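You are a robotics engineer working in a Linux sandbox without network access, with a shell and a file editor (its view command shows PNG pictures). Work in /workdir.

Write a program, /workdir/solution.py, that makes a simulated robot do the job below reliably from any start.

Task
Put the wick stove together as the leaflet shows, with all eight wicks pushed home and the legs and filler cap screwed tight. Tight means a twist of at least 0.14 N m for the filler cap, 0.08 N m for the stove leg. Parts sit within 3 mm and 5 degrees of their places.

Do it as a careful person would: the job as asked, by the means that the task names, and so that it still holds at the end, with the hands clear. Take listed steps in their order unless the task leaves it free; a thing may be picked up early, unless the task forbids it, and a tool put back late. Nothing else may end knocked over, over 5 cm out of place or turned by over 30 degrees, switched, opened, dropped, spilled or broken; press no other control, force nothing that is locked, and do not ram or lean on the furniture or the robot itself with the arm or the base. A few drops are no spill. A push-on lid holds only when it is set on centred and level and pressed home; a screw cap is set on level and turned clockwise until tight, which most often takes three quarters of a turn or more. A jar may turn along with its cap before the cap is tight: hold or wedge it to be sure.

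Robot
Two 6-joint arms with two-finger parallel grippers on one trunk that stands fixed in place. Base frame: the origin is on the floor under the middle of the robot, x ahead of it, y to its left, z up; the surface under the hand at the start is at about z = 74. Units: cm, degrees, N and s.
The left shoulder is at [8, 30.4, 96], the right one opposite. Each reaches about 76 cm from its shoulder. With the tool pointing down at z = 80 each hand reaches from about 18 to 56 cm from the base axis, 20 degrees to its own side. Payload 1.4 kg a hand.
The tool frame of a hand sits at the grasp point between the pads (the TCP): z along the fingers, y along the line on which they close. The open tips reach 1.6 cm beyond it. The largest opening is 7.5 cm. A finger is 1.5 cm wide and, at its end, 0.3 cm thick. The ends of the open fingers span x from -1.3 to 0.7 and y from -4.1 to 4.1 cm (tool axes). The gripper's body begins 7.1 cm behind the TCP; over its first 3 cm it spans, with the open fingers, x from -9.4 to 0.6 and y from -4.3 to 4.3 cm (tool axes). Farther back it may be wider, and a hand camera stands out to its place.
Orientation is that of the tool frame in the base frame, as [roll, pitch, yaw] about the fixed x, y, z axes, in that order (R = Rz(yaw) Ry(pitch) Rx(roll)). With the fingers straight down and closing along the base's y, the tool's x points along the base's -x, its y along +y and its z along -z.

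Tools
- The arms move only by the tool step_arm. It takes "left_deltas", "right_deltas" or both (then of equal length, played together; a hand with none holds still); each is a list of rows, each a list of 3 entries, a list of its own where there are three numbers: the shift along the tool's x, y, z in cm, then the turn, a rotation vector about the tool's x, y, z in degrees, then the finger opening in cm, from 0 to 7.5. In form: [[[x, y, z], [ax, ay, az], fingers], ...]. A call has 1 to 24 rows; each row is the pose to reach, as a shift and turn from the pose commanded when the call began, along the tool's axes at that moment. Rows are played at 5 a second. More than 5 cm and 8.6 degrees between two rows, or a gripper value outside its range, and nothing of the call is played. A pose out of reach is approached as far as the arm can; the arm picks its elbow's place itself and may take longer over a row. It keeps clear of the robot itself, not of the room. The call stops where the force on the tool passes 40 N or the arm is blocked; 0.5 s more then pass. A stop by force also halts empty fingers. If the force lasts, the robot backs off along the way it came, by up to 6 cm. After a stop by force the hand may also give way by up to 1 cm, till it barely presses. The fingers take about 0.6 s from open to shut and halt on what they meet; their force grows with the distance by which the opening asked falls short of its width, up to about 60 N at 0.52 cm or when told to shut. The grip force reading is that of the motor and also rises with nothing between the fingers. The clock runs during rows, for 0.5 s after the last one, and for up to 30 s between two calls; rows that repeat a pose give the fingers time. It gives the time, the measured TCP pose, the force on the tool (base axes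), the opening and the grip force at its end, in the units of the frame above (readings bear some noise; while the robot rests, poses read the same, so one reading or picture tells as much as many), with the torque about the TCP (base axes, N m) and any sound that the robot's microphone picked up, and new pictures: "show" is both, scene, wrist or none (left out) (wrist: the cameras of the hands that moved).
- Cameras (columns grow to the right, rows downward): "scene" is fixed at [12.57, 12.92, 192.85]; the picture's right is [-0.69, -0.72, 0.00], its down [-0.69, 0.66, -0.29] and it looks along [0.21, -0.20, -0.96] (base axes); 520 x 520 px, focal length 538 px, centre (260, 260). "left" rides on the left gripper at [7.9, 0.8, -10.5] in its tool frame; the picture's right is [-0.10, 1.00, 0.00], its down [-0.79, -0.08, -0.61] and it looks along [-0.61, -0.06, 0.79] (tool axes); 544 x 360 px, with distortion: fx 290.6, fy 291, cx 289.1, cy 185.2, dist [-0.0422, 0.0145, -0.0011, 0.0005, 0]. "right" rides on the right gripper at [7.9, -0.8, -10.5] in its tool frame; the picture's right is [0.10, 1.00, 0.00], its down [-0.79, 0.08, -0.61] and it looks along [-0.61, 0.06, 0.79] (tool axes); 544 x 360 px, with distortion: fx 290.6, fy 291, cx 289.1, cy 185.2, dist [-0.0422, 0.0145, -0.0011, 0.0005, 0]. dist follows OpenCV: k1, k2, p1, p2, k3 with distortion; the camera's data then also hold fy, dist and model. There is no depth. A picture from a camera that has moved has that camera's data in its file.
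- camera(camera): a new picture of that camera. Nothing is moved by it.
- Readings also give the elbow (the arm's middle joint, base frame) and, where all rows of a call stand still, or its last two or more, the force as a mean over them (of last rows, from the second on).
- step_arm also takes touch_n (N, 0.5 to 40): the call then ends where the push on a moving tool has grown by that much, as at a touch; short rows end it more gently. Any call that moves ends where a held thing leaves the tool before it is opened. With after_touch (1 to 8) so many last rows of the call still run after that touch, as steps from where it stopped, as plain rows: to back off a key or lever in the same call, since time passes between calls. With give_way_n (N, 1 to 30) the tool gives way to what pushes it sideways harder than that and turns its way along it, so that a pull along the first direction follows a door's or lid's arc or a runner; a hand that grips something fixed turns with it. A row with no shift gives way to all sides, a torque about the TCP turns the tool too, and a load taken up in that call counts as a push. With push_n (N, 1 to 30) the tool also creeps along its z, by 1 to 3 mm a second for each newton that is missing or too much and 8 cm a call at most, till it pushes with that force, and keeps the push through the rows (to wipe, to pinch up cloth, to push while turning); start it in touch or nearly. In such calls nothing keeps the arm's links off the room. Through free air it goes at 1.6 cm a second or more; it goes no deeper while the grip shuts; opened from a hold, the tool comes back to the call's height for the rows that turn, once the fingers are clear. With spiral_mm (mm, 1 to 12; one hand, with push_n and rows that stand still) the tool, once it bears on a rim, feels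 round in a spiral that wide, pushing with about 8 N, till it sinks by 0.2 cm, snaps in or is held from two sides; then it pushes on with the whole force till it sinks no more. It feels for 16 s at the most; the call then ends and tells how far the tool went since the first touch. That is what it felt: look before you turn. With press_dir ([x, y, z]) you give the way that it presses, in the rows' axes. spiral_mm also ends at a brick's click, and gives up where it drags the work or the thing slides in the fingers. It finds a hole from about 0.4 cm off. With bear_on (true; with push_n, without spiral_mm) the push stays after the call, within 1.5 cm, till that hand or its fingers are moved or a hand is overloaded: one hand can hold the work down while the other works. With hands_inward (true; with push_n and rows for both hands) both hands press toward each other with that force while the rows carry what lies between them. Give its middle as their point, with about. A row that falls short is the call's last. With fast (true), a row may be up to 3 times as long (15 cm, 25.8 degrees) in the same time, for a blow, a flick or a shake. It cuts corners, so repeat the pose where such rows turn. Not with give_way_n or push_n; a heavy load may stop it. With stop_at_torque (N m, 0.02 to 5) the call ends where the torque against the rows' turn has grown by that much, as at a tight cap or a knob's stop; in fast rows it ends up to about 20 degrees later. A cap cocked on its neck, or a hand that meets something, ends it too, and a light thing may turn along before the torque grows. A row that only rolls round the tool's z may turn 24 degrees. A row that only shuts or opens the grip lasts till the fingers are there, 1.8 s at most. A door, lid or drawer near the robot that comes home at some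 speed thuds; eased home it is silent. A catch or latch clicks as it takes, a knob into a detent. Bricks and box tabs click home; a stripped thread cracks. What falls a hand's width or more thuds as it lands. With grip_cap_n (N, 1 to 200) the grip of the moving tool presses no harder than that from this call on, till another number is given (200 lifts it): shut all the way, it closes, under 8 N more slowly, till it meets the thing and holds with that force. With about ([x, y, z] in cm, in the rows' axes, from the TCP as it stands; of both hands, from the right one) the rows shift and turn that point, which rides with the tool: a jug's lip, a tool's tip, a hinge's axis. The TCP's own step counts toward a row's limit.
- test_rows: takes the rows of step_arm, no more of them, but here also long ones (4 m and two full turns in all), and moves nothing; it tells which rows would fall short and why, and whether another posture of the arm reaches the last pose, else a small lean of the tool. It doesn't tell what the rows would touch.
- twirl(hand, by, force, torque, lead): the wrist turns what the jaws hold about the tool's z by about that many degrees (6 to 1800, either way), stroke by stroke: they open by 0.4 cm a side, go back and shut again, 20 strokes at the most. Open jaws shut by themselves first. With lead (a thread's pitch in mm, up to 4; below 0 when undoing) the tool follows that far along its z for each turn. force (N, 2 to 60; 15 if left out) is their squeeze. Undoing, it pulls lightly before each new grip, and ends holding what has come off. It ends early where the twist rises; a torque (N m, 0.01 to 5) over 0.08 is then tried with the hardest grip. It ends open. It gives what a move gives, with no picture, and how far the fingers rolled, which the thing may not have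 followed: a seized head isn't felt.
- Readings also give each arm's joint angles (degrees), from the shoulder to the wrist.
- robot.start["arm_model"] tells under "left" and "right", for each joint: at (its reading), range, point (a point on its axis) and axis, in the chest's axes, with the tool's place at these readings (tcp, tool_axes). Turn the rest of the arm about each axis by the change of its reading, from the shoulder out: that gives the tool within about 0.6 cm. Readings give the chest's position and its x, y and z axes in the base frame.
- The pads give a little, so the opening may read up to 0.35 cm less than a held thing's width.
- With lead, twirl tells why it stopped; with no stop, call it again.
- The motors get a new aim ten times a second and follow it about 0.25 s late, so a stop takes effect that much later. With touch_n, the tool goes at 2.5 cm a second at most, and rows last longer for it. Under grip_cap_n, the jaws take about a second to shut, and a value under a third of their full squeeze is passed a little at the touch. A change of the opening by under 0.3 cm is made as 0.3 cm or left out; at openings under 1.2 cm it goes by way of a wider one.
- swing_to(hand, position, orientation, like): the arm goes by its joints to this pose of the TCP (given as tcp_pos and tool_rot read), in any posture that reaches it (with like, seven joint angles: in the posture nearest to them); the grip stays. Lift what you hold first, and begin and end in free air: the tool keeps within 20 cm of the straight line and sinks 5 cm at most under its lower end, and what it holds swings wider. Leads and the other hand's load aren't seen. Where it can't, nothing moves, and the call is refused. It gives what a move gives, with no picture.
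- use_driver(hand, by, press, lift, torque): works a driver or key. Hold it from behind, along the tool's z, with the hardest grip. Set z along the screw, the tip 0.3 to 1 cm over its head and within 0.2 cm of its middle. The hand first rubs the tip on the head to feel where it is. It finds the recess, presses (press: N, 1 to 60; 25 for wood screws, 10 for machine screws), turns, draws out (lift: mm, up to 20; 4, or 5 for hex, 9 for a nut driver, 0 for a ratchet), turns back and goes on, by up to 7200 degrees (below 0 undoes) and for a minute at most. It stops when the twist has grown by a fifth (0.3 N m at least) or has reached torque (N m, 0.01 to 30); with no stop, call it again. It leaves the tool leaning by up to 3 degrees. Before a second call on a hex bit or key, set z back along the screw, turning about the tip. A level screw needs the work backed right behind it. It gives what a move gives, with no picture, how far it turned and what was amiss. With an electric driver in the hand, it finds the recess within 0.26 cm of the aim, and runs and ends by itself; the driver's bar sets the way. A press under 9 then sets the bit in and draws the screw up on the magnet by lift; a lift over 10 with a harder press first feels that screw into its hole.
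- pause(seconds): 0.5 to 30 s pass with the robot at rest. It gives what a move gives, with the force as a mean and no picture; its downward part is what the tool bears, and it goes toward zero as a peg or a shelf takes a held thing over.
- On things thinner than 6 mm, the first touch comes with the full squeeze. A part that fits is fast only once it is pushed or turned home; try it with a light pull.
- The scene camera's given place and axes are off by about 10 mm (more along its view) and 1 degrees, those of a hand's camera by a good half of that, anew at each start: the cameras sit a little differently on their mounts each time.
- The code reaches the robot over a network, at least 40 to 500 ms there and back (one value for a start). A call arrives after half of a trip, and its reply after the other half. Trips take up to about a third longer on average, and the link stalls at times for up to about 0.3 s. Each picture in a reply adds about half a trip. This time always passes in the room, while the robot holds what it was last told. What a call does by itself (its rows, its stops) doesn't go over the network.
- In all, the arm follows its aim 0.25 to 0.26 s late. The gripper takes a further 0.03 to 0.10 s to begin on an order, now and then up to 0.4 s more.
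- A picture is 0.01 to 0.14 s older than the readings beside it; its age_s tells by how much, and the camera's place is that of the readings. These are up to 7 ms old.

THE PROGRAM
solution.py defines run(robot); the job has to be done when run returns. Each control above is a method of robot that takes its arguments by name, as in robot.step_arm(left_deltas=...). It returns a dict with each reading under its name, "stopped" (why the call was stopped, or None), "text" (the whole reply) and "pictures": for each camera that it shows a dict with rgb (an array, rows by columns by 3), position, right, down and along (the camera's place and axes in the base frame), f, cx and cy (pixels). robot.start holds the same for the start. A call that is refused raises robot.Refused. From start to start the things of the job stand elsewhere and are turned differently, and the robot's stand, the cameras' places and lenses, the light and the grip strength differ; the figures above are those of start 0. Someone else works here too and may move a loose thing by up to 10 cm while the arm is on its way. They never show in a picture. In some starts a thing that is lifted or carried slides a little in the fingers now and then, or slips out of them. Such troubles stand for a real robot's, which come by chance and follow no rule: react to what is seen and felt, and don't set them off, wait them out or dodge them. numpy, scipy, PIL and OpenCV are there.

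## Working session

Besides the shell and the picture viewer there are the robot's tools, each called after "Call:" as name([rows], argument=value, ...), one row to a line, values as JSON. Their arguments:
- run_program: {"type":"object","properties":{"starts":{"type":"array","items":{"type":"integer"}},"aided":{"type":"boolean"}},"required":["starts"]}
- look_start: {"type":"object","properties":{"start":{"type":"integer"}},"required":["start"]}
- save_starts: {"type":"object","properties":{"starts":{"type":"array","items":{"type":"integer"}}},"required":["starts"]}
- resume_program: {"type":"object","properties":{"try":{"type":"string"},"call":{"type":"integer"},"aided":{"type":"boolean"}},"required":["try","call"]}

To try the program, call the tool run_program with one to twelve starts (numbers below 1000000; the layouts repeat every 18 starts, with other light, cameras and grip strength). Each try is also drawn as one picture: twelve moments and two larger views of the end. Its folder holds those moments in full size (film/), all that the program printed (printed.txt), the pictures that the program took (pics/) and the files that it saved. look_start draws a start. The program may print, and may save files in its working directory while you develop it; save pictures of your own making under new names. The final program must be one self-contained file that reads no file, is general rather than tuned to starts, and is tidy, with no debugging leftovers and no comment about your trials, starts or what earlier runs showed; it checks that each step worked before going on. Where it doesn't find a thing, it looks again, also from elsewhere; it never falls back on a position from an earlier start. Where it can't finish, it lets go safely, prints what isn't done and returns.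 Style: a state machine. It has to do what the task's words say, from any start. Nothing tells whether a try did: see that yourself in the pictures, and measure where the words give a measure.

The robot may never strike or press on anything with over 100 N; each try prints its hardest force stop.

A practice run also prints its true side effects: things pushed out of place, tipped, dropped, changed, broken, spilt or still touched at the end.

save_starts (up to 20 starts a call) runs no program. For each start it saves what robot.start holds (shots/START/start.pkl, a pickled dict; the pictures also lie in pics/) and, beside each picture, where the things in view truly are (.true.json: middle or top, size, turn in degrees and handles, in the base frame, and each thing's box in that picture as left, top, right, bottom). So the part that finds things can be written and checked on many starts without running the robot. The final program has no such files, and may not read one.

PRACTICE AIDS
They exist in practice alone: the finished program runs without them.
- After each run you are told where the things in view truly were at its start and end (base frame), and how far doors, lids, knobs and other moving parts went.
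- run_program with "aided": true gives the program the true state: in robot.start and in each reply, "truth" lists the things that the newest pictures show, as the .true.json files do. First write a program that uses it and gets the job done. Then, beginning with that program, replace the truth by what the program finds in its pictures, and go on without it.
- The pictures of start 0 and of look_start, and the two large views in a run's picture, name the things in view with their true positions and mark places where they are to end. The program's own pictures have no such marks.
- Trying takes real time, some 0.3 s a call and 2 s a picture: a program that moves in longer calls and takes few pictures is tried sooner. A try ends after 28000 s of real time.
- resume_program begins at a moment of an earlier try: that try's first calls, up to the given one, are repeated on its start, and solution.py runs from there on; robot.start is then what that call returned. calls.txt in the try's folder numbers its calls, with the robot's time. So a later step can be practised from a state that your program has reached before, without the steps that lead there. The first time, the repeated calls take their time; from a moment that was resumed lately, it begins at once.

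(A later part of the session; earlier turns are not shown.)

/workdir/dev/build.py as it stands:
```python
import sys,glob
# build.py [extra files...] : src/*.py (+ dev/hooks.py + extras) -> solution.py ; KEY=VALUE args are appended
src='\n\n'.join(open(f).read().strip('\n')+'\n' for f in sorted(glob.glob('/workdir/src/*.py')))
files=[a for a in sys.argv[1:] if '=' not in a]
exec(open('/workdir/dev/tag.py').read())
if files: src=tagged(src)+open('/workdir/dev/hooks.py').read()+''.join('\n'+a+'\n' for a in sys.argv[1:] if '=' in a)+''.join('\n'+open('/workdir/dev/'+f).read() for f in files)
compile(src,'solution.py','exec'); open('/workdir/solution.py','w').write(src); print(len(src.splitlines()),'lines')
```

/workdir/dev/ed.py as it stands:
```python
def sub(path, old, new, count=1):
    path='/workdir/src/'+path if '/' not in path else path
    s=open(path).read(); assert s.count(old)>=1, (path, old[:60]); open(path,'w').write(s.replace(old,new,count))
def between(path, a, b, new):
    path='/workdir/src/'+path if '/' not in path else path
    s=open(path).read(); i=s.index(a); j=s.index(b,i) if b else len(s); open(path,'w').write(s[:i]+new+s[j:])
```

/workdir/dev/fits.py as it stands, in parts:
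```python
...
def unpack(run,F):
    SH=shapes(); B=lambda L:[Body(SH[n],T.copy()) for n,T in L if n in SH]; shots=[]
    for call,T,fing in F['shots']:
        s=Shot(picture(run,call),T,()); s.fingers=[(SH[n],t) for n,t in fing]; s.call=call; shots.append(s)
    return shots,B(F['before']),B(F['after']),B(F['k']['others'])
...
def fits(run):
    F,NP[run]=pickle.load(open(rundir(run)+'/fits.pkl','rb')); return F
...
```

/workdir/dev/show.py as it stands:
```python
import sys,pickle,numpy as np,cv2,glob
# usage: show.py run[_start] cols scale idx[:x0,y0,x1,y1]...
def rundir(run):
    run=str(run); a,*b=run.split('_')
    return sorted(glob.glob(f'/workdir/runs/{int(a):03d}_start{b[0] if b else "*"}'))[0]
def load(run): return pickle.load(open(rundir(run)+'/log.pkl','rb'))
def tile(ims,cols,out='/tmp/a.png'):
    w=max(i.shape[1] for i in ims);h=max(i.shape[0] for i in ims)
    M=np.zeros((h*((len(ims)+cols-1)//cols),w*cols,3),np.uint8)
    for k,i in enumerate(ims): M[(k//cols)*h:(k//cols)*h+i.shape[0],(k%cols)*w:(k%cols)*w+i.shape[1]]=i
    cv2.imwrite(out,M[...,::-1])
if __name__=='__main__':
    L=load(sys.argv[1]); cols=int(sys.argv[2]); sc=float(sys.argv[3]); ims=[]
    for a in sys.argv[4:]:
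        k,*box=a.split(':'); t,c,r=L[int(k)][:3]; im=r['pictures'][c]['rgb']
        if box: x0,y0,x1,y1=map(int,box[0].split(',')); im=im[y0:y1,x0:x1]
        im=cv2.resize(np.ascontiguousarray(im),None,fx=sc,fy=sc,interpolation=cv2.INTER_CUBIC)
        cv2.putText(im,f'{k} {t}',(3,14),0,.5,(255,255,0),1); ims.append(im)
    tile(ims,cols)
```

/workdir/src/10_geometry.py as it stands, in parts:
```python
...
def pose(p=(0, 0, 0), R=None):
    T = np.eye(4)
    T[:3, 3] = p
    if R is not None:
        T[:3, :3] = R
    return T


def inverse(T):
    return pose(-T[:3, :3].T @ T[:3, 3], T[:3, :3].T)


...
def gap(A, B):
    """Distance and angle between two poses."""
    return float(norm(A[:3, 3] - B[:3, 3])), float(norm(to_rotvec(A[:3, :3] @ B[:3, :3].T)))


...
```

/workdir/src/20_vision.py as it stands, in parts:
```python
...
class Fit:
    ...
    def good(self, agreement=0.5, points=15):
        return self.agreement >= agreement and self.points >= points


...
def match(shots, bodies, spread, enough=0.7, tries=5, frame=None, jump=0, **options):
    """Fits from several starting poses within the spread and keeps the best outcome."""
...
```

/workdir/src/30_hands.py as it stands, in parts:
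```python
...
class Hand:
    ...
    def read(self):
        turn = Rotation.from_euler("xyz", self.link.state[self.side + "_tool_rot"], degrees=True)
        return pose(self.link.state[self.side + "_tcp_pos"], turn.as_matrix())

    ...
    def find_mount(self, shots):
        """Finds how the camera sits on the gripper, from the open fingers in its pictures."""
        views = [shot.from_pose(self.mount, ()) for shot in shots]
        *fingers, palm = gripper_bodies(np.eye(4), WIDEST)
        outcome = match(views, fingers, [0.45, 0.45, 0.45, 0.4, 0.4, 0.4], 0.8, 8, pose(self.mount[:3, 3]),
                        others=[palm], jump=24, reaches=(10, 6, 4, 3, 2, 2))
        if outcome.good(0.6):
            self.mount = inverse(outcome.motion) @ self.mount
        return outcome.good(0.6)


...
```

```bash
cd /workdir && cat src/35_room.py; cat dev/mfits.py | head -30; grep -n "fingers\|finger" runs/036_start73/log.txt | head -20
```

```text
# ---------------------------------------------------------------------------------------------
# Keeping clear of things
# ---------------------------------------------------------------------------------------------

BERTH = 1.5
JOINT_WEIGHTS = np.array([1, 1, 1, 0.6, 0.4, 0.3])  # roughly how many cm a degree moves the hand


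def beads(a, b, radius, count, last_radius=None):
    """A row of balls (x, y, z, radius)."""
    return np.linspace([*a, radius], [*b, radius if last_radius is None else last_radius], count)


def finger_balls():
    """Balls that fill the finger on the side of +y, with its pad at y = 0."""
    balls = []
    for z, back, thick in [(1.45, -0.75, 0.3), (1.0, -1.2, 0.38), (0.4, -1.75, 0.5), (-0.3, -2.35, 0.62),
                           (-1.1, -3.1, 0.75), (-2.1, -4.0, 1.15), (-3.3, -5.1, 1.65), (-4.9, -7.6, 2.3)]:
        r = thick / 2
        balls.append(beads((0.55 - r, r, z), (back + r, r, z), r, int(min(5, (0.55 - back) / thick))))
    return np.vstack(balls)


FINGER_BALLS = finger_balls()
PALM_BALLS = np.vstack(
    [beads((x, -3.8, -7.6), (x, 3.8, -7.6), 1.7, 5) for x in (-0.6, -3.1, -5.6, -8.0)]
    + [beads((-4.4, 0, -10), (-4.4, 0, -16.6), 3.5, 4, 4.0), beads((0, 0, -12), (7, 0, -11.6), 1.0, 5),
       beads((8.5, -0.7, -11.3), (8.5, 0.7, -11.3), 2.0, 2)])


def arm_balls(side, tool, opening):
    """Balls that fill the fingers, the hand and the forearm, in that order."""
    finger = FINGER_BALLS + (0, opening / 2, 0, 0)
    balls = np.vstack([finger, finger * (1, -1, 1, 1), PALM_BALLS])
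    balls[:, :3] = apply(tool, balls[:, :3])
    q = backward(side, tool)[0]
    _, elbow, knuckle, wrist = arm_points(side, q)
    motor = wrist + 6.5 * rot_z(MIRROR[side] * q[0]) @ rot_y(q[1] + q[2] + q[3] - 180)[:, 0]
    return np.vstack([balls, beads(wrist, motor, 4.0, 3), beads(knuckle, elbow, 4.8, 7)])


def joint_path(stops):
    """Joint angles in small steps, straight from each of the stops to the next."""
    return [q for a, b in zip(stops, stops[1:])
            for q in np.linspace(a, b, 2 + int(np.abs((b - a) * JOINT_WEIGHTS).max()))]


class Room:
    """All that stands on the table, as far as it is known, and the two hands."""

    def __init__(self, hands):
        self.hands, self.things = hands, []
        self.chance = np.random.default_rng(0)

    def other(self, hand):
        return next(h for h in self.hands if h is not hand)

    def standing(self, without=()):
        held = [h.load for h in self.hands]
        return [t for t in self.things if t not in held and t not in without]

    def distance(self, points, things, limit=5.0):
        """From each of the points to the nearest of the things or the table, up to a limit."""
        least = np.minimum(points[:, 2] - TABLE, limit)
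        for thing in things:
            near = np.flatnonzero(norm(points - thing.place) < thing.kind.solid.extent + limit)
            if len(near):
                distances = thing.kind.solid.distance(apply(inverse(thing.T), points[near]))
                least[near] = np.minimum(least[near], distances)
        return least

    def clearance(self, hand, tools, opening, without=(), load=None, other_arm=True, snug=False):
        """The least gap round an arm at the tool poses; load holds points carried by the tool.

        The hand and forearm need a wider berth than the fingers, unless the fit may be snug.
        """
        balls = np.stack([arm_balls(hand.side, T, opening) for T in tools])
        balls[:, 2 * len(FINGER_BALLS):, 3] += -0.4 if snug else 0.6
        if load is not None:
            carried = np.stack([np.c_[apply(T, load), np.zeros(len(load))] for T in tools])
            balls = np.concatenate([carried, balls], 1)
        points, radii = balls[..., :3].reshape(-1, 3), balls[..., 3].ravel()
        least = (self.distance(points, self.standing(without), 9.0) - radii).min()
        least = min(least, *(trunk_gap(T) for T in tools))
        if other_arm:
            other = self.other(hand)
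            least = min(least, arms_apart(balls, arm_balls(other.side, other.tool, other.opening)) - 2.0)
        return least

    def route(self, hand, goal, patience=0):
        """Tool poses that lead through free air to the goal, or None. With patience, narrow ways are tried too."""
        load = None if hand.load is None else apply(hand.hold, hand.load.kind.hull)
        opening, ends = max(hand.opening, hand.asked), [hand.tool, goal]
        tight = [self.clearance(hand, [T], opening, load=load) for T in ends]
        floor = min(TABLE + 12, *(T[2, 3] - 1 for T in ends))

        def free(stops, share=1.0):
            for q in joint_path(stops)[::2]:
                T = hand.pose_for(q)
                need = min([BERTH] + [c - 0.15 + 0.2 * gap(T, E)[0] for c, E in zip(tight, ends)])
                if T[2, 3] < floor or self.clearance(hand, [T], opening, load=load) < min(need, share * need):
                    return False
            return True

        for vias in self.detours(hand, *ends):
            stops, leeways = zip(*[hand.joints_for(T) for T in [ends[0], *vias, goal]])
            if min(leeways[1:-1], default=9) > 1 and free(stops):
                break
        else:
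            stops = self.explore(stops[0], stops[-1], lambda a, b: free([a, b], 0.6), patience)
        return stops and [hand.pose_for(q) for q in joint_path(stops)[:-1]] + [goal]

    @staticmethod
    def detours(hand, start, goal):
        """Ways over the top, from the plainest on: each a list of poses to pass through."""
        def lifted(T, height, inward):
            for extra in range(0, 20, 3):
                back = polar(-inward - extra, bearing(hand.side, T[:3, 3]), max(0, height - T[2, 3]))
                if backward(hand.side, shifted(T, back))[1] > 6:
                    break
            return shifted(T, back)

        yield []
        lowest, highest = sorted([start[2, 3], goal[2, 3]])
        for inward in (0, 8):
            for height in np.arange(lowest + 3, max(highest, 108) + 4, 4):
                yield [lifted(start, height, inward), lifted(goal, height, inward)]

    def explore(self, start, goal, free, patience):
        """Grows trees of free moves from two sets of joint angles till they meet. Gives the way, or None."""
        low = np.maximum(np.minimum(start, goal) - 35, JOINT_LOW + 5)
        high = np.minimum(np.maximum(start, goal) + 35, JOINT_HIGH - 5)
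        trees = [[[start]], [[goal]]]

        def nearest(tree, q):
            return min(tree, key=lambda branch: norm((branch[-1] - q) * JOINT_WEIGHTS))

        for turn in range(patience):
            aim = self.chance.uniform(low, high)
            branch = nearest(trees[turn % 2], aim)
            q = branch[-1] + (aim - branch[-1]) * self.chance.uniform(0.1, 0.6)
            if free(branch[-1], q):
                trees[turn % 2].append(branch + [q])
                first, last = (nearest(tree, q) for tree in trees)
                if free(first[-1], last[-1]):
                    stops, ahead = [start], first[1:] + last[::-1]
                    while ahead:
                        k = next(k for k in reversed(range(len(ahead))) if k == 0 or free(stops[-1], ahead[k]))
                        stops, ahead = stops + [ahead[k]], ahead[k + 1:]
                    return stops
        return None

    def travel(self, hand, goal, within=0.3, path=None):
        path = path or self.route(hand, goal, 1200)
        if path is None:
            raise Trouble(f"the {hand.side} hand has no free way")
        hand.glide(path, 3.0 if hand.load else 4.0, within)


def arms_apart(A, B):
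    A, B = A.reshape(-1, 4), B.reshape(-1, 4)
    A, B = A[A[:, 3] > 0.3], B[B[:, 3] > 0.3]
    return (cdist(A[:, :3], B[:, :3]) - A[:, 3:] - B[:, 3]).min()
# mfits.py cols scale WxH run:idx[b] ... : logged fits of several runs -> /tmp/a.png  (suffix b = before, n = no overlay)
src=open('/workdir/dev/fits.py').read().split("if __name__")[0]; exec(src)
ims=[]; box=tuple(map(int,sys.argv[3].split('x'))); C={}
for a in sys.argv[4:]:
    run,a=a.split(':')
    if run not in C: C[run]=fits(run)
    F=C[run][int(a.rstrip('bn'))]; shots,b0,b1,oth=unpack(run,F)
    for s in shots:
        B=b0 if a[-1]=='b' else b1; bx=box
        if a[-1]=='n':
            c=s.project(apply(B[0].T,B[0].shape.creases[:,:3])); c=(c.min(0)+c.max(0))/2; x0=int(np.clip(c[0]-box[0]/2,0,s.size[0]-box[0])); y0=int(np.clip(c[1]-box[1]/2,0,s.size[1]-box[1])); bx=(x0,y0,x0+box[0],y0+box[1]); B=[]
        ims.append(draw(s,B,oth,sc=float(sys.argv[2]),box=bx,gamma=.8,label=f"{run}:{a} #{s.call[0]} {F['agreement']:.2f}"))
if os.path.exists('/tmp/a.png'): os.remove('/tmp/a.png')
tile(ims,int(sys.argv[1]))
16:!! TROUBLE the left camera does not show its fingers
47:!! TROUBLE the left camera does not show its fingers
63:!! TROUBLE the left camera does not show its fingers
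```

```bash
cd /workdir && head -85 runs/036_start73/log.txt | cut -c1-150 | grep -v "^#" ; cat dev/fits.py | head -30; ls runs/036_start73; grep -n "def match" -A48 src/20_vision.py
```

```text
-- start  
   EV tank 1 0.26@45,10 0.09@42,10 0.09@47,8 0.08@54,14 0.1s
   fit0 tank0 [5] a=0.70 n=208 d=-0.18,-0.17,-0.47 r=-0.5,4.6,0.0
   fit1 tank [5] a=0.56 n=621 d=-0.03,0.24,-0.00 r=-0.4,0.2,0.7
   fit2 tank [5] a=0.87 n=626 d=-0.28,-0.35,-0.52 r=-0.8,3.5,-0.7
   fit3 -1 [9, 11, 13, 15, 17] a=0.58 n=710 d=0.83,0.13,-0.35 r=-0.2,0.7,0.4
!! TROUBLE the left camera does not show its fingers
-- recover  
-- start  
   EV tank 1 0.10@56,3 0.06@53,1 0.05@54,13 0.05@52,-2 0.2s
   fit4 tank0 [21] a=0.15 n=216 d=-1.79,-1.05,0.26 r=1.1,2.8,-0.0
   fit5 tank [21] a=0.17 n=479 d=0.17,0.01,0.00 r=-0.0,-0.0,-1.8
   fit6 tank0 [21] a=0.17 n=215 d=0.01,0.12,0.59 r=-0.1,3.3,-0.0
   fit7 tank [21] a=0.17 n=492 d=0.29,-0.06,0.01 r=-0.2,0.0,3.7
   fit8 tank0 [21] a=0.15 n=210 d=-0.60,0.11,-1.00 r=-4.2,-0.9,0.0
   fit9 tank [21] a=0.18 n=467 d=0.17,0.03,-0.00 r=0.0,-0.1,-2.9
   fit10 tank0 [21] a=0.12 n=219 d=-0.44,-0.62,0.17 r=-1.7,1.5,-0.0
   fit11 tank [21] a=0.18 n=611 d=-0.11,-0.20,0.01 r=-0.1,0.0,1.6
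   fit12 tank0 [21] a=0.13 n=209 d=0.67,-0.07,0.02 r=-2.0,-2.4,0.0
   fit13 tank [21] a=0.20 n=515 d=-0.52,0.17,-0.00 r=-0.0,0.0,0.4
   fit14 tank0 [21] a=0.12 n=212 d=0.02,-1.35,0.44 r=1.5,-1.3,-0.0
   fit15 tank [21] a=0.18 n=520 d=-0.01,-0.02,-0.01 r=-0.0,-0.2,-0.4
   EV tank 1 0.26@45,11 0.15@48,11 0.09@40,13 0.09@42,11 0.1s
   fit16 tank0 [23] a=0.72 n=207 d=-0.18,0.12,-0.51 r=0.5,4.9,0.0
   fit17 tank [23] a=0.49 n=507 d=-0.19,0.06,-0.02 r=0.0,-0.2,0.1
   fit18 tank0 [23] a=0.22 n=189 d=0.19,0.22,-0.57 r=2.0,1.9,-0.0
   fit19 tank [23] a=0.16 n=447 d=-0.55,0.03,-0.00 r=0.0,-0.0,3.9
   fit20 tank [23] a=0.78 n=508 d=-0.04,-0.04,-0.65 r=0.2,3.1,-0.1
   fit21 -1 [25, 27, 29, 31, 33] a=0.57 n=710 d=0.69,0.19,-0.07 r=-0.3,0.7,0.3
!! TROUBLE the left camera does not show its fingers
-- recover  
-- start  
   EV tank 1 0.33@46,9 0.08@49,10 0.08@47,6 0.07@43,9 0.4s
   fit22 tank0 [37] a=0.72 n=213 d=-0.55,0.40,0.70 r=0.3,3.9,0.0
   fit23 tank [37] a=0.60 n=702 d=0.57,-0.26,0.01 r=-0.0,0.4,0.4
   fit24 tank [37] a=0.88 n=693 d=-0.85,0.24,0.65 r=-0.1,2.9,-0.5
   fit25 -1 [41, 43, 45, 47, 49] a=0.56 n=755 d=0.28,0.41,0.73 r=-0.0,1.3,0.7
!! TROUBLE the left camera does not show its fingers
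-- recover  
-- start  
   EV tank 1 0.33@45,10 0.12@42,10 0.11@48,10 0.10@51,12 0.5s
   fit26 tank0 [53] a=0.74 n=210 d=-0.30,0.03,-0.23 r=0.3,4.2,-0.0
   fit27 tank [53] a=0.87 n=559 d=0.01,0.00,-0.00 r=0.0,-0.1,-0.0
   fit28 tank [53] a=0.87 n=560 d=0.02,0.00,-0.01 r=0.0,-0.1,0.0
   fit29 -1 [57, 59, 61, 63, 65] a=0.92 n=705 d=1.31,-0.15,-1.28 r=-0.5,0.0,-0.1
# fits.py run cols scale WxH idx... : draws logged fits -> /tmp/a.png
exec(open('/workdir/dev/lib.py').read())
from show import rundir
def shapes():
    d={('kind',k.name):k.shape for k in globals().values() if isinstance(k,Kind) and k.shape}
    d.update({('finger',s):f for s,f in FINGER_SHAPES.items()}); d['palm',0]=PALM
    d.update({('sketch',k.name+str(i)):x.shape for k in COUNTS|SKETCHES for i,x in enumerate(SKETCHES.get(k,[])+FALLEN.get(k,[])) if x.shape is not k.shape}); return d
def picture(run,call):
    F=sorted(glob.glob(rundir(run)+'/pics/*.png'),key=lambda f:int(os.path.basename(f).split('_')[0])); f=F[call[2]-NP[run]][:-4]
    p=json.load(open(f+'.json')); p['rgb']=cv2.imread(f+'.png')[...,::-1]; return p
def unpack(run,F):
    SH=shapes(); B=lambda L:[Body(SH[n],T.copy()) for n,T in L if n in SH]; shots=[]
    for call,T,fing in F['shots']:
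        s=Shot(picture(run,call),T,()); s.fingers=[(SH[n],t) for n,t in fing]; s.call=call; shots.append(s)
    return shots,B(F['before']),B(F['after']),B(F['k']['others'])
NP={}
def fits(run):
    F,NP[run]=pickle.load(open(rundir(run)+'/fits.pkl','rb')); return F
if __name__=='__main__':
    run=sys.argv[1]; FS=fits(run); ims=[]; box=tuple(map(int,sys.argv[4].split('x')))
    for a in sys.argv[5:]:
        F=FS[int(a.rstrip('b'))]; shots,b0,b1,oth=unpack(run,F)
        for s in shots: ims.append(draw(s,b0 if a[-1]=='b' else b1,oth,sc=float(sys.argv[3]),box=box,gamma=.8,label=f"{a} #{s.call[0]} {F['agreement']:.2f}"))
    tile(ims,int(sys.argv[2]))
calls.txt
cp
film
film.png
fits.pkl
log.txt
pics
printed.txt
solution.py
399:def match(shots, bodies, spread, enough=0.7, tries=5, frame=None, jump=0, **options):
400-    """Fits from several starting poses within the spread and keeps the best outcome."""
401-    frame = pose(bodies[0].place) if frame is None else frame
402-    start, best = [b.T for b in bodies], Fit(np.eye(4), -1.0, 0)
403-    chance = np.random.default_rng(1)
404-    for scatter, leap in [(0, 1), (0, 0.3)] + [(1, 1)] * (tries - 1):
405-        x = chance.uniform(-1, 1, 6) * spread * scatter
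406-        nudge = frame @ pose(x[:3], from_rotvec(x[3:])) @ inverse(frame)
407-        for b, T in zip(bodies, start):
408-            b.T = nudge @ T
409-        outcome = fit(shots, bodies, spread, frame=nudge @ frame, jump=np.multiply(jump, leap), **options)
410-        if outcome.agreement > best.agreement:
411-            best = Fit(outcome.motion @ nudge, outcome.agreement, outcome.points)
412-        if best.agreement >= enough:
413-            break
414-    for b, T in zip(bodies, start):
415-        b.T = best.motion @ T
416-    return best
417-
418-
419-def iron_overlap(shot, body, others):
420-    """How well a patch of cast iron's colour fills a body's upward faces and ends at its outline, from 0 to 1."""
421-    outline = shot.project(apply(body.T, body.shape.creases[:, :3]))
422-    low, high = np.clip([outline.min(0) - 10, outline.max(0) + 10], 0, shot.size - 1)
423-    pixels = np.stack(np.meshgrid(*map(np.arange, low, high + 1, (2, 2))), -1)
424-    rays = shot.rays(pixels)
425-    depth, face = body.cast(shot.eye, rays)
426-    before, backdrop = cast_all([*others, *shot.own_parts()], shot.eye, rays)
427-    grey = sample(np.maximum(shot.likeness(LIT), shot.likeness(IRON)), pixels).ravel()
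428-    near = grown(np.uint8(face != NOTHING).reshape(pixels.shape[:2]), 9).ravel() > 0
429-    telling = (sample(shot.beside_fingers(), pixels).ravel() > 0.5) & ((depth < before) | (backdrop >= WOOD))
430-    inside = telling & (face != NOTHING) & (depth < before + 0.5)
431-    return grey[inside].sum() / (grey[telling & near].sum() + (1 - grey[inside & (face == LIT)]).sum() + 5)
432-
433-
434-SCAN_STEP, SCAN_TILE, FARTHEST = 0.3, 20, 65.0
435-
436-
437-def grid(low, high):
438-    x, y = (np.arange(a, b, SCAN_STEP) for a, b in zip(low[:2], high[:2]))
439-    return np.stack(np.meshgrid(x, y, [TABLE], indexing="ij"), -1)[:, :, 0]
440-
441-
442-class Cover:
443-    """What hides places from a camera: all within the outlines of some things, and what lies behind others."""
444-
445-    def __init__(self, outlined, blocks):
446-        self.hulls, self.blocks = [apply(thing.T, thing.kind.hull) for thing in outlined], blocks
447-
```

```bash
cd /workdir && for f in runs/0{23,24,27,30,33,34,35,36}_start*/log.txt; do grep -h "fit[0-9]* -1 " $f | awk '{printf "%s %s %s | ", $8,$10,$11}'; echo " $(echo $f | cut -c6-16)"; done | sed 's/[adr]=//g' | awk '{print}' | cut -c1-150 | tail -64; sed -n 335,398p src/20_vision.py
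```

```text
0.95 0.55,0.47,-0.61 0.3,0.7,-0.6 | 0.91 -0.16,0.05,-0.74 -0.6,-0.2,-0.3 |  023_start0/
0.88 -0.20,-0.75,0.81 0.4,0.2,-0.2 | 0.93 -0.34,-0.12,0.05 0.2,-0.1,0.5 |  023_start1/
0.94 0.11,-0.07,-0.16 -0.1,-0.1,-0.2 | 0.81 0.60,0.65,-0.40 -0.3,0.2,-0.1 |  023_start2/
0.93 0.26,-0.10,-0.44 -0.0,-0.7,0.2 | 0.90 0.59,0.39,-0.30 -0.0,0.4,0.1 |  023_start3/
0.92 0.45,-0.04,-0.73 -0.2,-0.3,-0.1 | 0.86 0.44,-0.02,0.07 0.5,-0.0,0.6 |  023_start4/
0.87 0.48,-0.64,-0.93 0.6,-0.1,-0.0 | 0.91 -0.10,0.74,0.47 0.1,0.4,0.3 |  023_start5/
0.95 0.55,0.25,-0.52 0.2,0.5,-0.4 | 0.92 -0.02,-0.41,-0.30 -0.1,0.3,0.0 |  023_start6/
0.94 -0.40,0.26,-0.20 -0.1,0.1,0.2 | 0.91 -0.81,0.54,1.01 0.0,0.2,0.3 |  023_start7/
0.90 -0.26,-0.15,-0.01 -0.4,-0.2,-0.0 | 0.88 -0.39,0.19,0.71 0.3,-0.3,0.4 |  024_start10
0.90 -0.16,0.25,0.46 -0.3,-0.4,-0.8 | 0.86 -0.20,-0.26,0.25 -0.0,-0.1,0.4 |  024_start11
0.90 -0.82,0.32,0.47 0.5,-0.0,-0.3 | 0.93 0.73,-0.53,-1.00 -0.5,0.2,0.7 |  024_start12
0.89 -0.84,-0.07,1.45 -0.8,0.2,0.0 | 0.91 -0.87,-0.25,0.90 -0.1,0.1,0.4 |  024_start13
0.90 0.32,-0.17,-0.47 0.1,0.2,0.1 | 0.97 -0.64,0.15,-0.11 -0.3,-0.2,-0.3 |  024_start14
0.89 1.16,0.43,-0.41 0.3,0.4,-0.7 | 0.90 -0.88,0.47,0.88 -0.2,-0.4,0.1 |  024_start15
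0.93 -0.25,0.43,-0.13 -0.4,-0.0,0.1 | 0.97 -0.04,-0.32,-0.64 -0.1,-0.4,0.1 |  024_start8/
0.96 -0.37,0.59,0.17 -0.1,0.5,-0.3 | 0.94 -0.05,0.31,0.48 0.0,0.2,-0.0 |  024_start9/
0.94 0.55,0.47,-0.62 0.4,0.7,-0.5 | 0.93 -0.17,0.05,-0.74 -0.6,-0.3,-0.3 |  027_start0/
0.89 -0.16,0.25,0.46 -0.3,-0.4,-0.8 | 0.86 -0.20,-0.26,0.25 -0.0,-0.1,0.4 |  027_start11
0.89 0.32,-0.16,-0.46 0.1,0.2,0.1 | 0.96 -0.63,0.15,-0.11 -0.2,-0.2,-0.3 |  027_start14
0.95 0.51,0.16,-0.77 -0.1,0.7,0.1 | 0.87 0.03,0.81,-0.34 -0.3,-0.1,-0.4 |  027_start16
0.89 0.06,0.07,0.03 -0.4,0.3,0.2 | 0.96 -0.42,-0.17,0.72 0.3,0.6,-0.0 |  027_start17
0.93 0.26,-0.10,-0.44 -0.0,-0.7,0.2 | 0.92 0.59,0.39,-0.30 -0.1,0.4,0.1 |  027_start3/
0.93 -0.25,0.43,-0.13 -0.4,-0.1,0.1 | 0.97 -0.04,-0.32,-0.64 -0.1,-0.4,0.1 |  027_start8/
0.96 -0.37,0.59,0.17 -0.1,0.5,-0.3 | 0.94 -0.05,0.31,0.48 0.0,0.2,-0.0 |  027_start9/
0.87 0.94,-0.19,0.02 -0.5,0.1,-0.6 | 0.91 0.08,-0.13,0.48 0.5,-0.3,0.6 |  030_start27
0.90 0.28,0.04,0.01 -0.6,0.3,0.0 | 0.82 1.12,-0.48,-0.51 0.6,-0.3,0.3 |  030_start28
0.94 0.79,0.07,-0.59 0.3,0.3,-0.0 | 0.91 -0.31,0.41,0.11 -0.2,0.6,-0.5 |  030_start29
0.93 -0.11,-0.13,-0.70 0.4,-0.6,0.2 | 0.95 -0.87,0.29,-0.00 -0.0,-0.7,-0.2 |  030_start30
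0.93 0.07,0.20,-0.68 -0.1,0.2,-0.2 | 0.92 0.12,0.49,-0.21 0.6,-0.3,0.0 |  030_start31
0.90 -0.38,0.28,0.45 -0.9,-0.3,0.3 | 0.92 0.62,-0.39,-0.15 0.9,0.2,0.7 |  030_start33
0.91 0.64,-0.22,0.11 -0.2,-0.2,-0.1 | 0.84 -0.05,0.18,-1.05 -0.2,-0.1,-0.1 |  030_start34
0.90 0.38,0.44,-0.53 -0.6,-0.0,0.4 | 0.92 0.52,0.71,-0.33 0.1,-0.0,-0.2 |  030_start35
0.91 0.81,-0.00,-0.55 0.1,-0.0,0.1 | 0.79 -0.02,0.26,-0.50 -0.3,0.3,0.4 |  033_start38
0.91 0.37,0.41,-0.56 -0.0,0.4,0.2 | 0.94 -0.39,-0.90,0.11 0.8,0.0,-0.7 |  033_start39
0.96 0.08,-0.12,-0.45 0.0,-0.1,0.6 | 0.91 0.62,-0.34,-0.31 0.3,0.3,0.2 |  033_start43
0.91 0.22,-0.37,-0.38 -0.2,0.0,-0.0 | 0.95 -0.59,0.31,0.31 -0.2,0.1,-0.2 |  033_start44
0.93 0.54,-0.19,-0.38 0.7,0.1,0.3 | 0.94 1.02,0.19,-1.40 0.2,-0.2,-0.3 |  033_start48
0.91 -0.34,-0.02,-0.28 0.2,0.1,-0.1 | 0.91 0.72,0.56,-1.07 0.4,-0.4,-0.6 |  033_start49
0.91 0.30,0.19,-0.23 -0.7,0.2,0.4 | 0.92 0.78,-0.42,-0.41 0.2,0.3,0.2 |  033_start53
0.94 0.30,0.12,-0.54 -0.0,-0.1,0.2 | 0.90 -0.86,0.16,0.59 -0.2,-0.4,0.3 |  033_start83
0.94 -0.28,-0.49,0.71 -0.5,0.8,-0.0 | 0.92 -0.11,-0.24,-0.41 -0.2,0.2,0.2 |  034_start54
0.93 -0.51,-0.14,0.69 0.3,0.2,-0.1 | 0.89 -0.20,-0.02,0.62 0.2,-0.4,0.3 |  034_start55
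0.94 -0.62,0.18,-0.41 -0.1,-0.1,-0.4 | 0.84 -0.14,-0.51,-0.30 0.5,0.0,0.4 |  034_start56
0.93 1.04,-0.01,-1.12 -0.0,0.2,-0.0 | 0.96 -0.00,-0.04,-1.13 -0.2,0.0,-0.3 |  034_start57
0.94 0.10,-0.29,-0.25 0.4,-0.3,0.1 | 0.89 1.05,0.33,-0.37 0.7,-0.0,-0.1 |  034_start58
0.87 0.57,-0.06,-0.36 -0.2,0.1,0.1 | 0.92 -0.01,0.15,-0.04 0.0,-0.4,0.3 |  034_start59
0.94 0.08,0.06,-0.52 0.1,-0.2,-0.1 | 0.93 0.29,-0.24,-0.15 -0.1,0.5,0.1 |  034_start66
0.89 -0.46,-0.45,0.81 -0.2,0.2,-0.7 | 0.91 -0.03,-0.20,-0.25 0.5,-0.5,-0.1 |  034_start67
0.91 -0.15,0.33,-0.26 -0.1,0.2,-0.3 | 0.86 0.20,0.16,-0.03 -0.4,0.3,0.2 |  035_start10
0.95 0.31,0.22,-0.03 0.0,0.0,0.3 | 0.95 -0.15,0.12,-0.38 -0.1,0.1,-0.0 |  035_start60
0.95 0.71,0.88,-0.71 -0.1,0.6,0.3 | 0.95 0.43,-0.59,-0.46 -0.1,0.3,0.4 |  035_start63
0.93 0.23,0.16,-0.71 0.0,-0.1,0.0 | 0.82 -0.42,0.04,0.51 0.5,-0.8,-0.0 |  035_start64
0.87 -0.01,-0.48,0.03 0.7,-0.1,-0.1 | 0.92 -0.39,-0.02,0.80 -0.1,-0.1,-0.2 |  035_start68
0.87 -0.50,0.31,1.39 -0.2,-0.4,-0.6 | 0.86 -0.18,-0.21,-0.38 -0.1,-0.3,-0.1 |  035_start70
0.89 -0.36,0.12,0.37 -0.3,-0.0,0.1 | 0.98 -0.48,0.10,0.11 1.0,0.2,0.3 |  035_start71
0.88 0.91,-0.58,0.13 -0.3,0.3,0.0 | 0.90 0.34,0.05,-0.87 0.0,-0.1,0.3 |  035_start87
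0.87 0.75,-0.06,-1.07 -0.3,0.2,0.3 | 0.92 0.15,0.12,-0.20 0.2,-0.1,0.1 |  036_start10
0.86 -0.50,0.31,1.38 -0.2,-0.4,-0.5 | 0.85 -0.18,-0.21,-0.38 -0.1,-0.3,-0.1 |  036_start70
0.92 0.70,-0.67,-0.85 0.2,-0.0,0.1 | 0.92 0.34,0.29,-0.95 0.1,0.1,-0.2 |  036_start72
0.58 0.83,0.13,-0.35 -0.2,0.7,0.4 | 0.57 0.69,0.19,-0.07 -0.3,0.7,0.3 | 0.56 0.28,0.41,0.73 -0.0,1.3,0.7 | 0.92 1.31,-0.15,-1.28 -0.5,0.0,-0.1 | 0.88 
0.92 -0.46,-0.77,-0.44 0.3,-0.1,0.1 | 0.96 -0.50,-0.16,0.08 -0.3,0.3,0.2 |  036_start76
0.86 0.58,0.27,-0.11 -0.7,0.3,0.3 | 0.95 -1.20,-0.27,1.20 0.5,0.1,0.6 |  036_start77
0.87 0.91,-0.58,0.13 -0.3,0.3,0.0 | 0.90 0.34,0.05,-0.87 0.0,-0.1,0.3 |  036_start87
0.92 -0.64,-0.70,-0.00 0.0,-0.0,-0.0 | 0.83 -0.29,0.58,-0.41 0.2,-0.2,-0.4 |  036_start88
        i = np.clip((strength * np.exp(-0.5 * (steps / reach) ** 2)).argmax(1), 1, len(steps) - 2)
        a, b, c = (strength[np.arange(len(i)), i + k] for k in (-1, 0, 1))
        offset = steps[i] + 0.5 * np.clip(0.5 * (a - c) / np.minimum(a - 2 * b + c, -1e-6), -1, 1)
        return pixels + offset[:, None] * self.normals, b


class Fit:
    """The outcome of a fit: the motion that it made, and how well the edges then agree."""

    def __init__(self, motion, agreement, points):
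        self.motion, self.agreement, self.points = motion, agreement, points

    def good(self, agreement=0.5, points=15):
        return self.agreement >= agreement and self.points >= points


def fit(shots, bodies, spread, others=(), frame=None, jump=0, reaches=(5, 3.5, 2.5, 2, 2)):
    """Moves the bodies together till their edges lie on those in the shots.

    spread: how far they may be off, as three shifts along and three turns about frame's axes.
    jump: how far off they may be in all or each of the pictures, in pixels, if more than the first reach.
    """
    frame = pose(bodies[0].place) if frame is None else frame
    start = [b.T for b in bodies]
    spread, x = np.asarray(spread, float), np.zeros(6)
    jumps = dict(zip(shots, np.broadcast_to(jump, len(shots))))
    motion, agreement, count = np.eye(4), 0.0, 0
    for turn, reach in enumerate(reaches):
        if turn in (0, 1, 3):
            sets = [e for e in (Edges(s, bodies, others) for s in shots) if len(e) >= 4]
            local = [apply(inverse(motion @ frame), e.X) for e in sets]
        if not sets:
            return Fit(motion, 0.0, 0)
        targets, clear = [], []
        for e, P in zip(sets, local):
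            shift = e.best_shift(jumps[e.shot]) if jumps[e.shot] and turn == 0 else 0.0
            found, strength = e.search(e.shot.project(apply(motion @ frame, P)) + shift, reach)
            targets.append(found)
            clear.append(np.clip((strength - 2) / 10, 0, 1))
        clear = np.concatenate(clear)
        weights = clear * np.concatenate([np.full(len(e), min(1.0, 60 / len(e))) for e in sets])
        for inner in range(4):
            F = motion @ frame
            rows, errors = [], []
            for e, P, found in zip(sets, local, targets):
                X = apply(F, P)
                pixels = e.shot.project(X)
                pull = np.stack([((e.shot.project(X + 0.01 * axis) - pixels) * e.normals).sum(1) / 0.01
                                 for axis in F[:3, :3].T], 1)
                rows.append(np.c_[pull, np.radians(np.cross(P, pull))])
                errors.append(((found - pixels) * e.normals).sum(1))
            J, errors = np.vstack(rows), np.concatenate(errors)
            tolerance = max(0.8, reach / 4) + (np.max(jump) if turn == inner == 0 else 0)
            w = weights / (1 + (errors / tolerance) ** 2) / 0.7 ** 2
            x += np.linalg.solve(J.T @ (J * w[:, None]) + np.diag(spread ** -2),
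                                 J.T @ (w * errors) - x / spread ** 2)
            motion = frame @ pose(x[:3], from_rotvec(x[3:])) @ inverse(frame)
        for b, T in zip(bodies, start):
            b.T = motion @ T
        count, share = len(errors), np.concatenate([np.full(len(e), min(1.0, 40 / len(e))) for e in sets])
        agreement = float(np.average((np.abs(errors) < 1.2) & (clear > 0.25 * clear.max()), weights=share))
    return Fit(motion, agreement, count)
```

```bash
cd /workdir && cat > /tmp/tm.py <<'E'
src=open('/workdir/dev/fits.py').read().split("if __name__")[0]; exec(src)
import time
for d in sorted(glob.glob('/workdir/runs/03[56]_start*')):
    run=d.split('/')[-1].replace('start','').lstrip('0')
    for i,F in enumerate(fits(run)):
        if any(n[0]=='finger' for n,T in F['before']) and len(F['shots'])==5:
            shots,b0,b1,oth=unpack(run,F); t=time.time()
            o=match(shots,b0,[0.45,0.45,1.3,.4,.4,.4],0.8,24,shots[0].T,others=oth,jump=24,reaches=(10,6,4,3,2,2))
            print(run,i,'%.2f %.2f'%(F['agreement'],o.agreement),np.round((inverse(shots[0].T)@inverse(o.motion)@shots[0].T)[:3,3],2),np.round(gap(b0[0].T,b1[0].T),2),'%.1f'%(time.time()-t))
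E
cd dev && python3 /tmp/tm.py 2>&1 | tail -40
```

```text
35_101 5 0.91 0.91 [-0.28 -0.29  0.15] [0. 0.] 0.2
35_101 6 0.86 0.86 [-0.13  0.04  0.15] [0.   0.01] 0.2
35_60 3 0.95 0.95 [-0.22  0.21  0.21] [0.   0.05] 0.2
35_60 4 0.95 0.95 [-0.09 -0.38  0.21] [0. 0.] 0.2
35_63 3 0.95 0.95 [-0.82  0.04  1.04] [0.01 0.04] 0.2
35_63 4 0.95 0.95 [0.51 0.01 0.64] [0. 0.] 0.2
35_64 3 0.93 0.93 [-0.14 -0.22  0.71] [0. 0.] 0.2
35_64 4 0.82 0.82 [-0.1   0.19 -0.68] [0.   0.01] 0.2
35_68 3 0.87 0.87 [ 0.37  0.05 -0.09] [0. 0.] 0.2
35_68 4 0.92 0.92 [ 0.11  0.21 -0.86] [0.   0.01] 0.2
35_70 3 0.87 0.87 [-0.23  0.59 -1.35] [0.   0.01] 0.2
35_70 4 0.86 0.86 [ 0.26 -0.3   0.22] [0. 0.] 0.2
35_71 7 0.89 0.89 [-0.11 -0.06 -0.5 ] [0.   0.01] 0.2
35_71 8 0.98 0.98 [-0.27 -0.36 -0.44] [0. 0.] 0.2
35_87 15 0.88 0.88 [0.72 0.66 0.43] [0.   0.01] 0.2
35_87 16 0.90 0.90 [-0.13 -0.27  0.88] [0. 0.] 0.2
36_105 3 0.87 0.87 [ 0.13 -0.15  1.3 ] [0. 0.] 0.2
36_105 4 0.92 0.92 [-0.18  0.02  0.23] [0. 0.] 0.2
36_70 3 0.86 0.86 [-0.23  0.59 -1.35] [0. 0.] 0.2
36_70 4 0.85 0.85 [ 0.25 -0.3   0.22] [0. 0.] 0.2
36_72 3 0.92 0.92 [0.68 0.   1.03] [0.   0.03] 0.2
36_72 4 0.92 0.92 [-0.31 -0.34  0.94] [0. 0.] 0.2
36_73 3 0.58 0.92 [0.43 0.2  1.9 ] [1.14 1.08] 1.2
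36_73 21 0.57 0.92 [0.43 0.2  1.88] [1.43 1.05] 1.2
36_73 25 0.56 0.90 [0.4  0.2  1.87] [2.35 1.65] 0.5
36_73 29 0.92 0.92 [0.38 0.2  1.84] [0.01 0.05] 0.5
36_73 30 0.88 0.88 [-0.02  0.68  0.21] [0. 0.] 0.2
36_76 3 0.92 0.93 [ 0.66 -0.67  0.  ] [0.   0.01] 0.2
36_76 4 0.96 0.96 [ 0.23 -0.41 -0.35] [0. 0.] 0.2
36_77 17 0.86 0.86 [-0.13  0.28  0.47] [0.   0.02] 0.2
36_77 18 0.95 0.95 [ 0.21 -0.23 -1.72] [0. 0.] 0.2
36_87 15 0.87 0.87 [0.72 0.67 0.43] [0.   0.01] 0.2
36_87 16 0.90 0.90 [-0.13 -0.27  0.88] [0. 0.] 0.2
36_88 3 0.92 0.92 [ 0.64 -0.55 -0.43] [0.   0.03] 0.2
36_88 4 0.83 0.83 [-0.55 -0.45  0.12] [0. 0.] 0.2
```

```bash
cd /workdir && cat > /tmp/e.py <<'E'
exec(open('/workdir/dev/ed.py').read())
sub('30_hands.py','''        outcome = match(views, fingers, [0.45, 0.45, 0.45, 0.4, 0.4, 0.4], 0.8, 8, pose(self.mount[:3, 3]),
                        others=[palm], jump=24, reaches=(10, 6, 4, 3, 2, 2))
        if outcome.good(0.6):
            self.mount = inverse(outcome.motion) @ self.mount
        return outcome.good(0.6)''','''        outcome = match(views, fingers, [0.45, 0.45, 1.3, 0.4, 0.4, 0.4], 0.8, 30, self.mount,
                        others=[palm], jump=24, reaches=(10, 6, 4, 3, 2, 2))
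        if outcome.good(0.66):
            self.mount = inverse(outcome.motion) @ self.mount
        return outcome.good(0.66)''')
E
python3 /tmp/e.py
python3 dev/build.py x4.py x7.py "$(cat dev/starts.txt)" 'DROPS={1:[NARROW,REST],2:[WIDE],3:[CASING],5:[WIDE,REST],6:[CASING,REST],7:[NARROW,LEG],9:[SPREADER,REST],10:[RING,LEG]}' TUMBLE=1 'SKIP=[CAP,WICK]' PATIENCE=6; cat dev/x4.py | head -50
```

```text
2782 lines
# full run with checkpoints and truth notes; RESUME='path' continues from a checkpoint; UNTIL=n stops after n seats
TRUE={'filler cap':'filler cap','wick':'cotton wick','narrow sleeve':'narrow pierced sleeve','flame spreader':'flame spreader','wide sleeve':'wide pierced sleeve','casing':'burner casing','leg':'stove leg','top ring':'top ring','pan rest':'pan rest'}
def true_offset(w):
    L=w.hands[0].link.state.get('truth',[]); tank=[t for t in L if t['name']=='stove tank']
    if not tank or not w.seat: return ''
    F=pose((*tank[0]['centre'][:2],74),rot_z(tank[0]['yaw']+90)); want=w.seat.T[:3,3]+w.seat.kind.height/2*UP
    P=[(apply(inverse(F),t['centre'])-want,t.get('tilt')) for t in L if t['name']==TRUE[w.seat.kind.name]]
    return min(P,key=lambda p:norm(p[0])) if P else ''
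def _state(name):
    f=getattr(Assembly,name)
    def g(self):
        if name=='choose':
            checkpoint(self,f'{len(self.seats)-len(self.open_seats())} done')
            if len(self.seats)-len(self.open_seats())>=globals().get('UNTIL',99): return None
        else: note('--',name,self.seat.kind.name if self.seat else '',true_offset(self) if name in('fasten','press','release','recover') else '')
        try: r=f(self)
        except Trouble as e: note('!! TROUBLE',e); checkpoint(self,'trouble',True); raise
        except Exception: note('!! TROUBLE EXC',traceback.format_exc()); raise
        if name=='inspect': note('   TRUE',true_offset(self))
        if name=='start':
            for t in self.things:
                if t.kind is not WICK: note('THING',t.kind.name,t.middle,round(tilt(t.T)),round(heading(t.T[:3,0])))
        return r
    g.__name__=name; setattr(Assembly,name,g)
for n in [n for n,f in vars(Assembly).items() if callable(f) and f.__code__.co_argcount==1 and n not in('open_seats','sits_right','divert')]: _state(n)
_plan=Worker.plan
def _p(self,*a,**k):
    t=time.time(); p=_plan(self,*a,**k); note('   PLAN',p.thing.kind.name,p.thing.place,'%.0fs'%(time.time()-t),p.hand.side,p.grip.tag,p.grip.width,round(p.price,1),'' if p.direct else p.goal[:3,3]); return p
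Worker.plan=_p
_bring=Worker.pose_to_bring
def _b(self,*a):
    r=_bring(self,*a); note('   OFF',np.array(r[1])); return r
Worker.pose_to_bring=_b
_offset=offset
def offset(*a):
    r=_offset(*a)
    if sys._getframe(1).f_code.co_name=='sits_right': note('   INSPECT',np.array(r))
    return r
_screw=Worker.screw
def _s(self,*a):
    r=_screw(self,*a); note('   SCREWED',round(r)); return r
Worker.screw=_s
_push=Worker.push_home
def _ph(*a):
    r=_push(*a); note('   PUSHED',round(r,2)); return r
Worker.push_home=staticmethod(_ph)
_steer=Worker.steer
def _st(self,*a):
    note('   PECK'); return _steer(self,*a)
Worker.steer=_st
```

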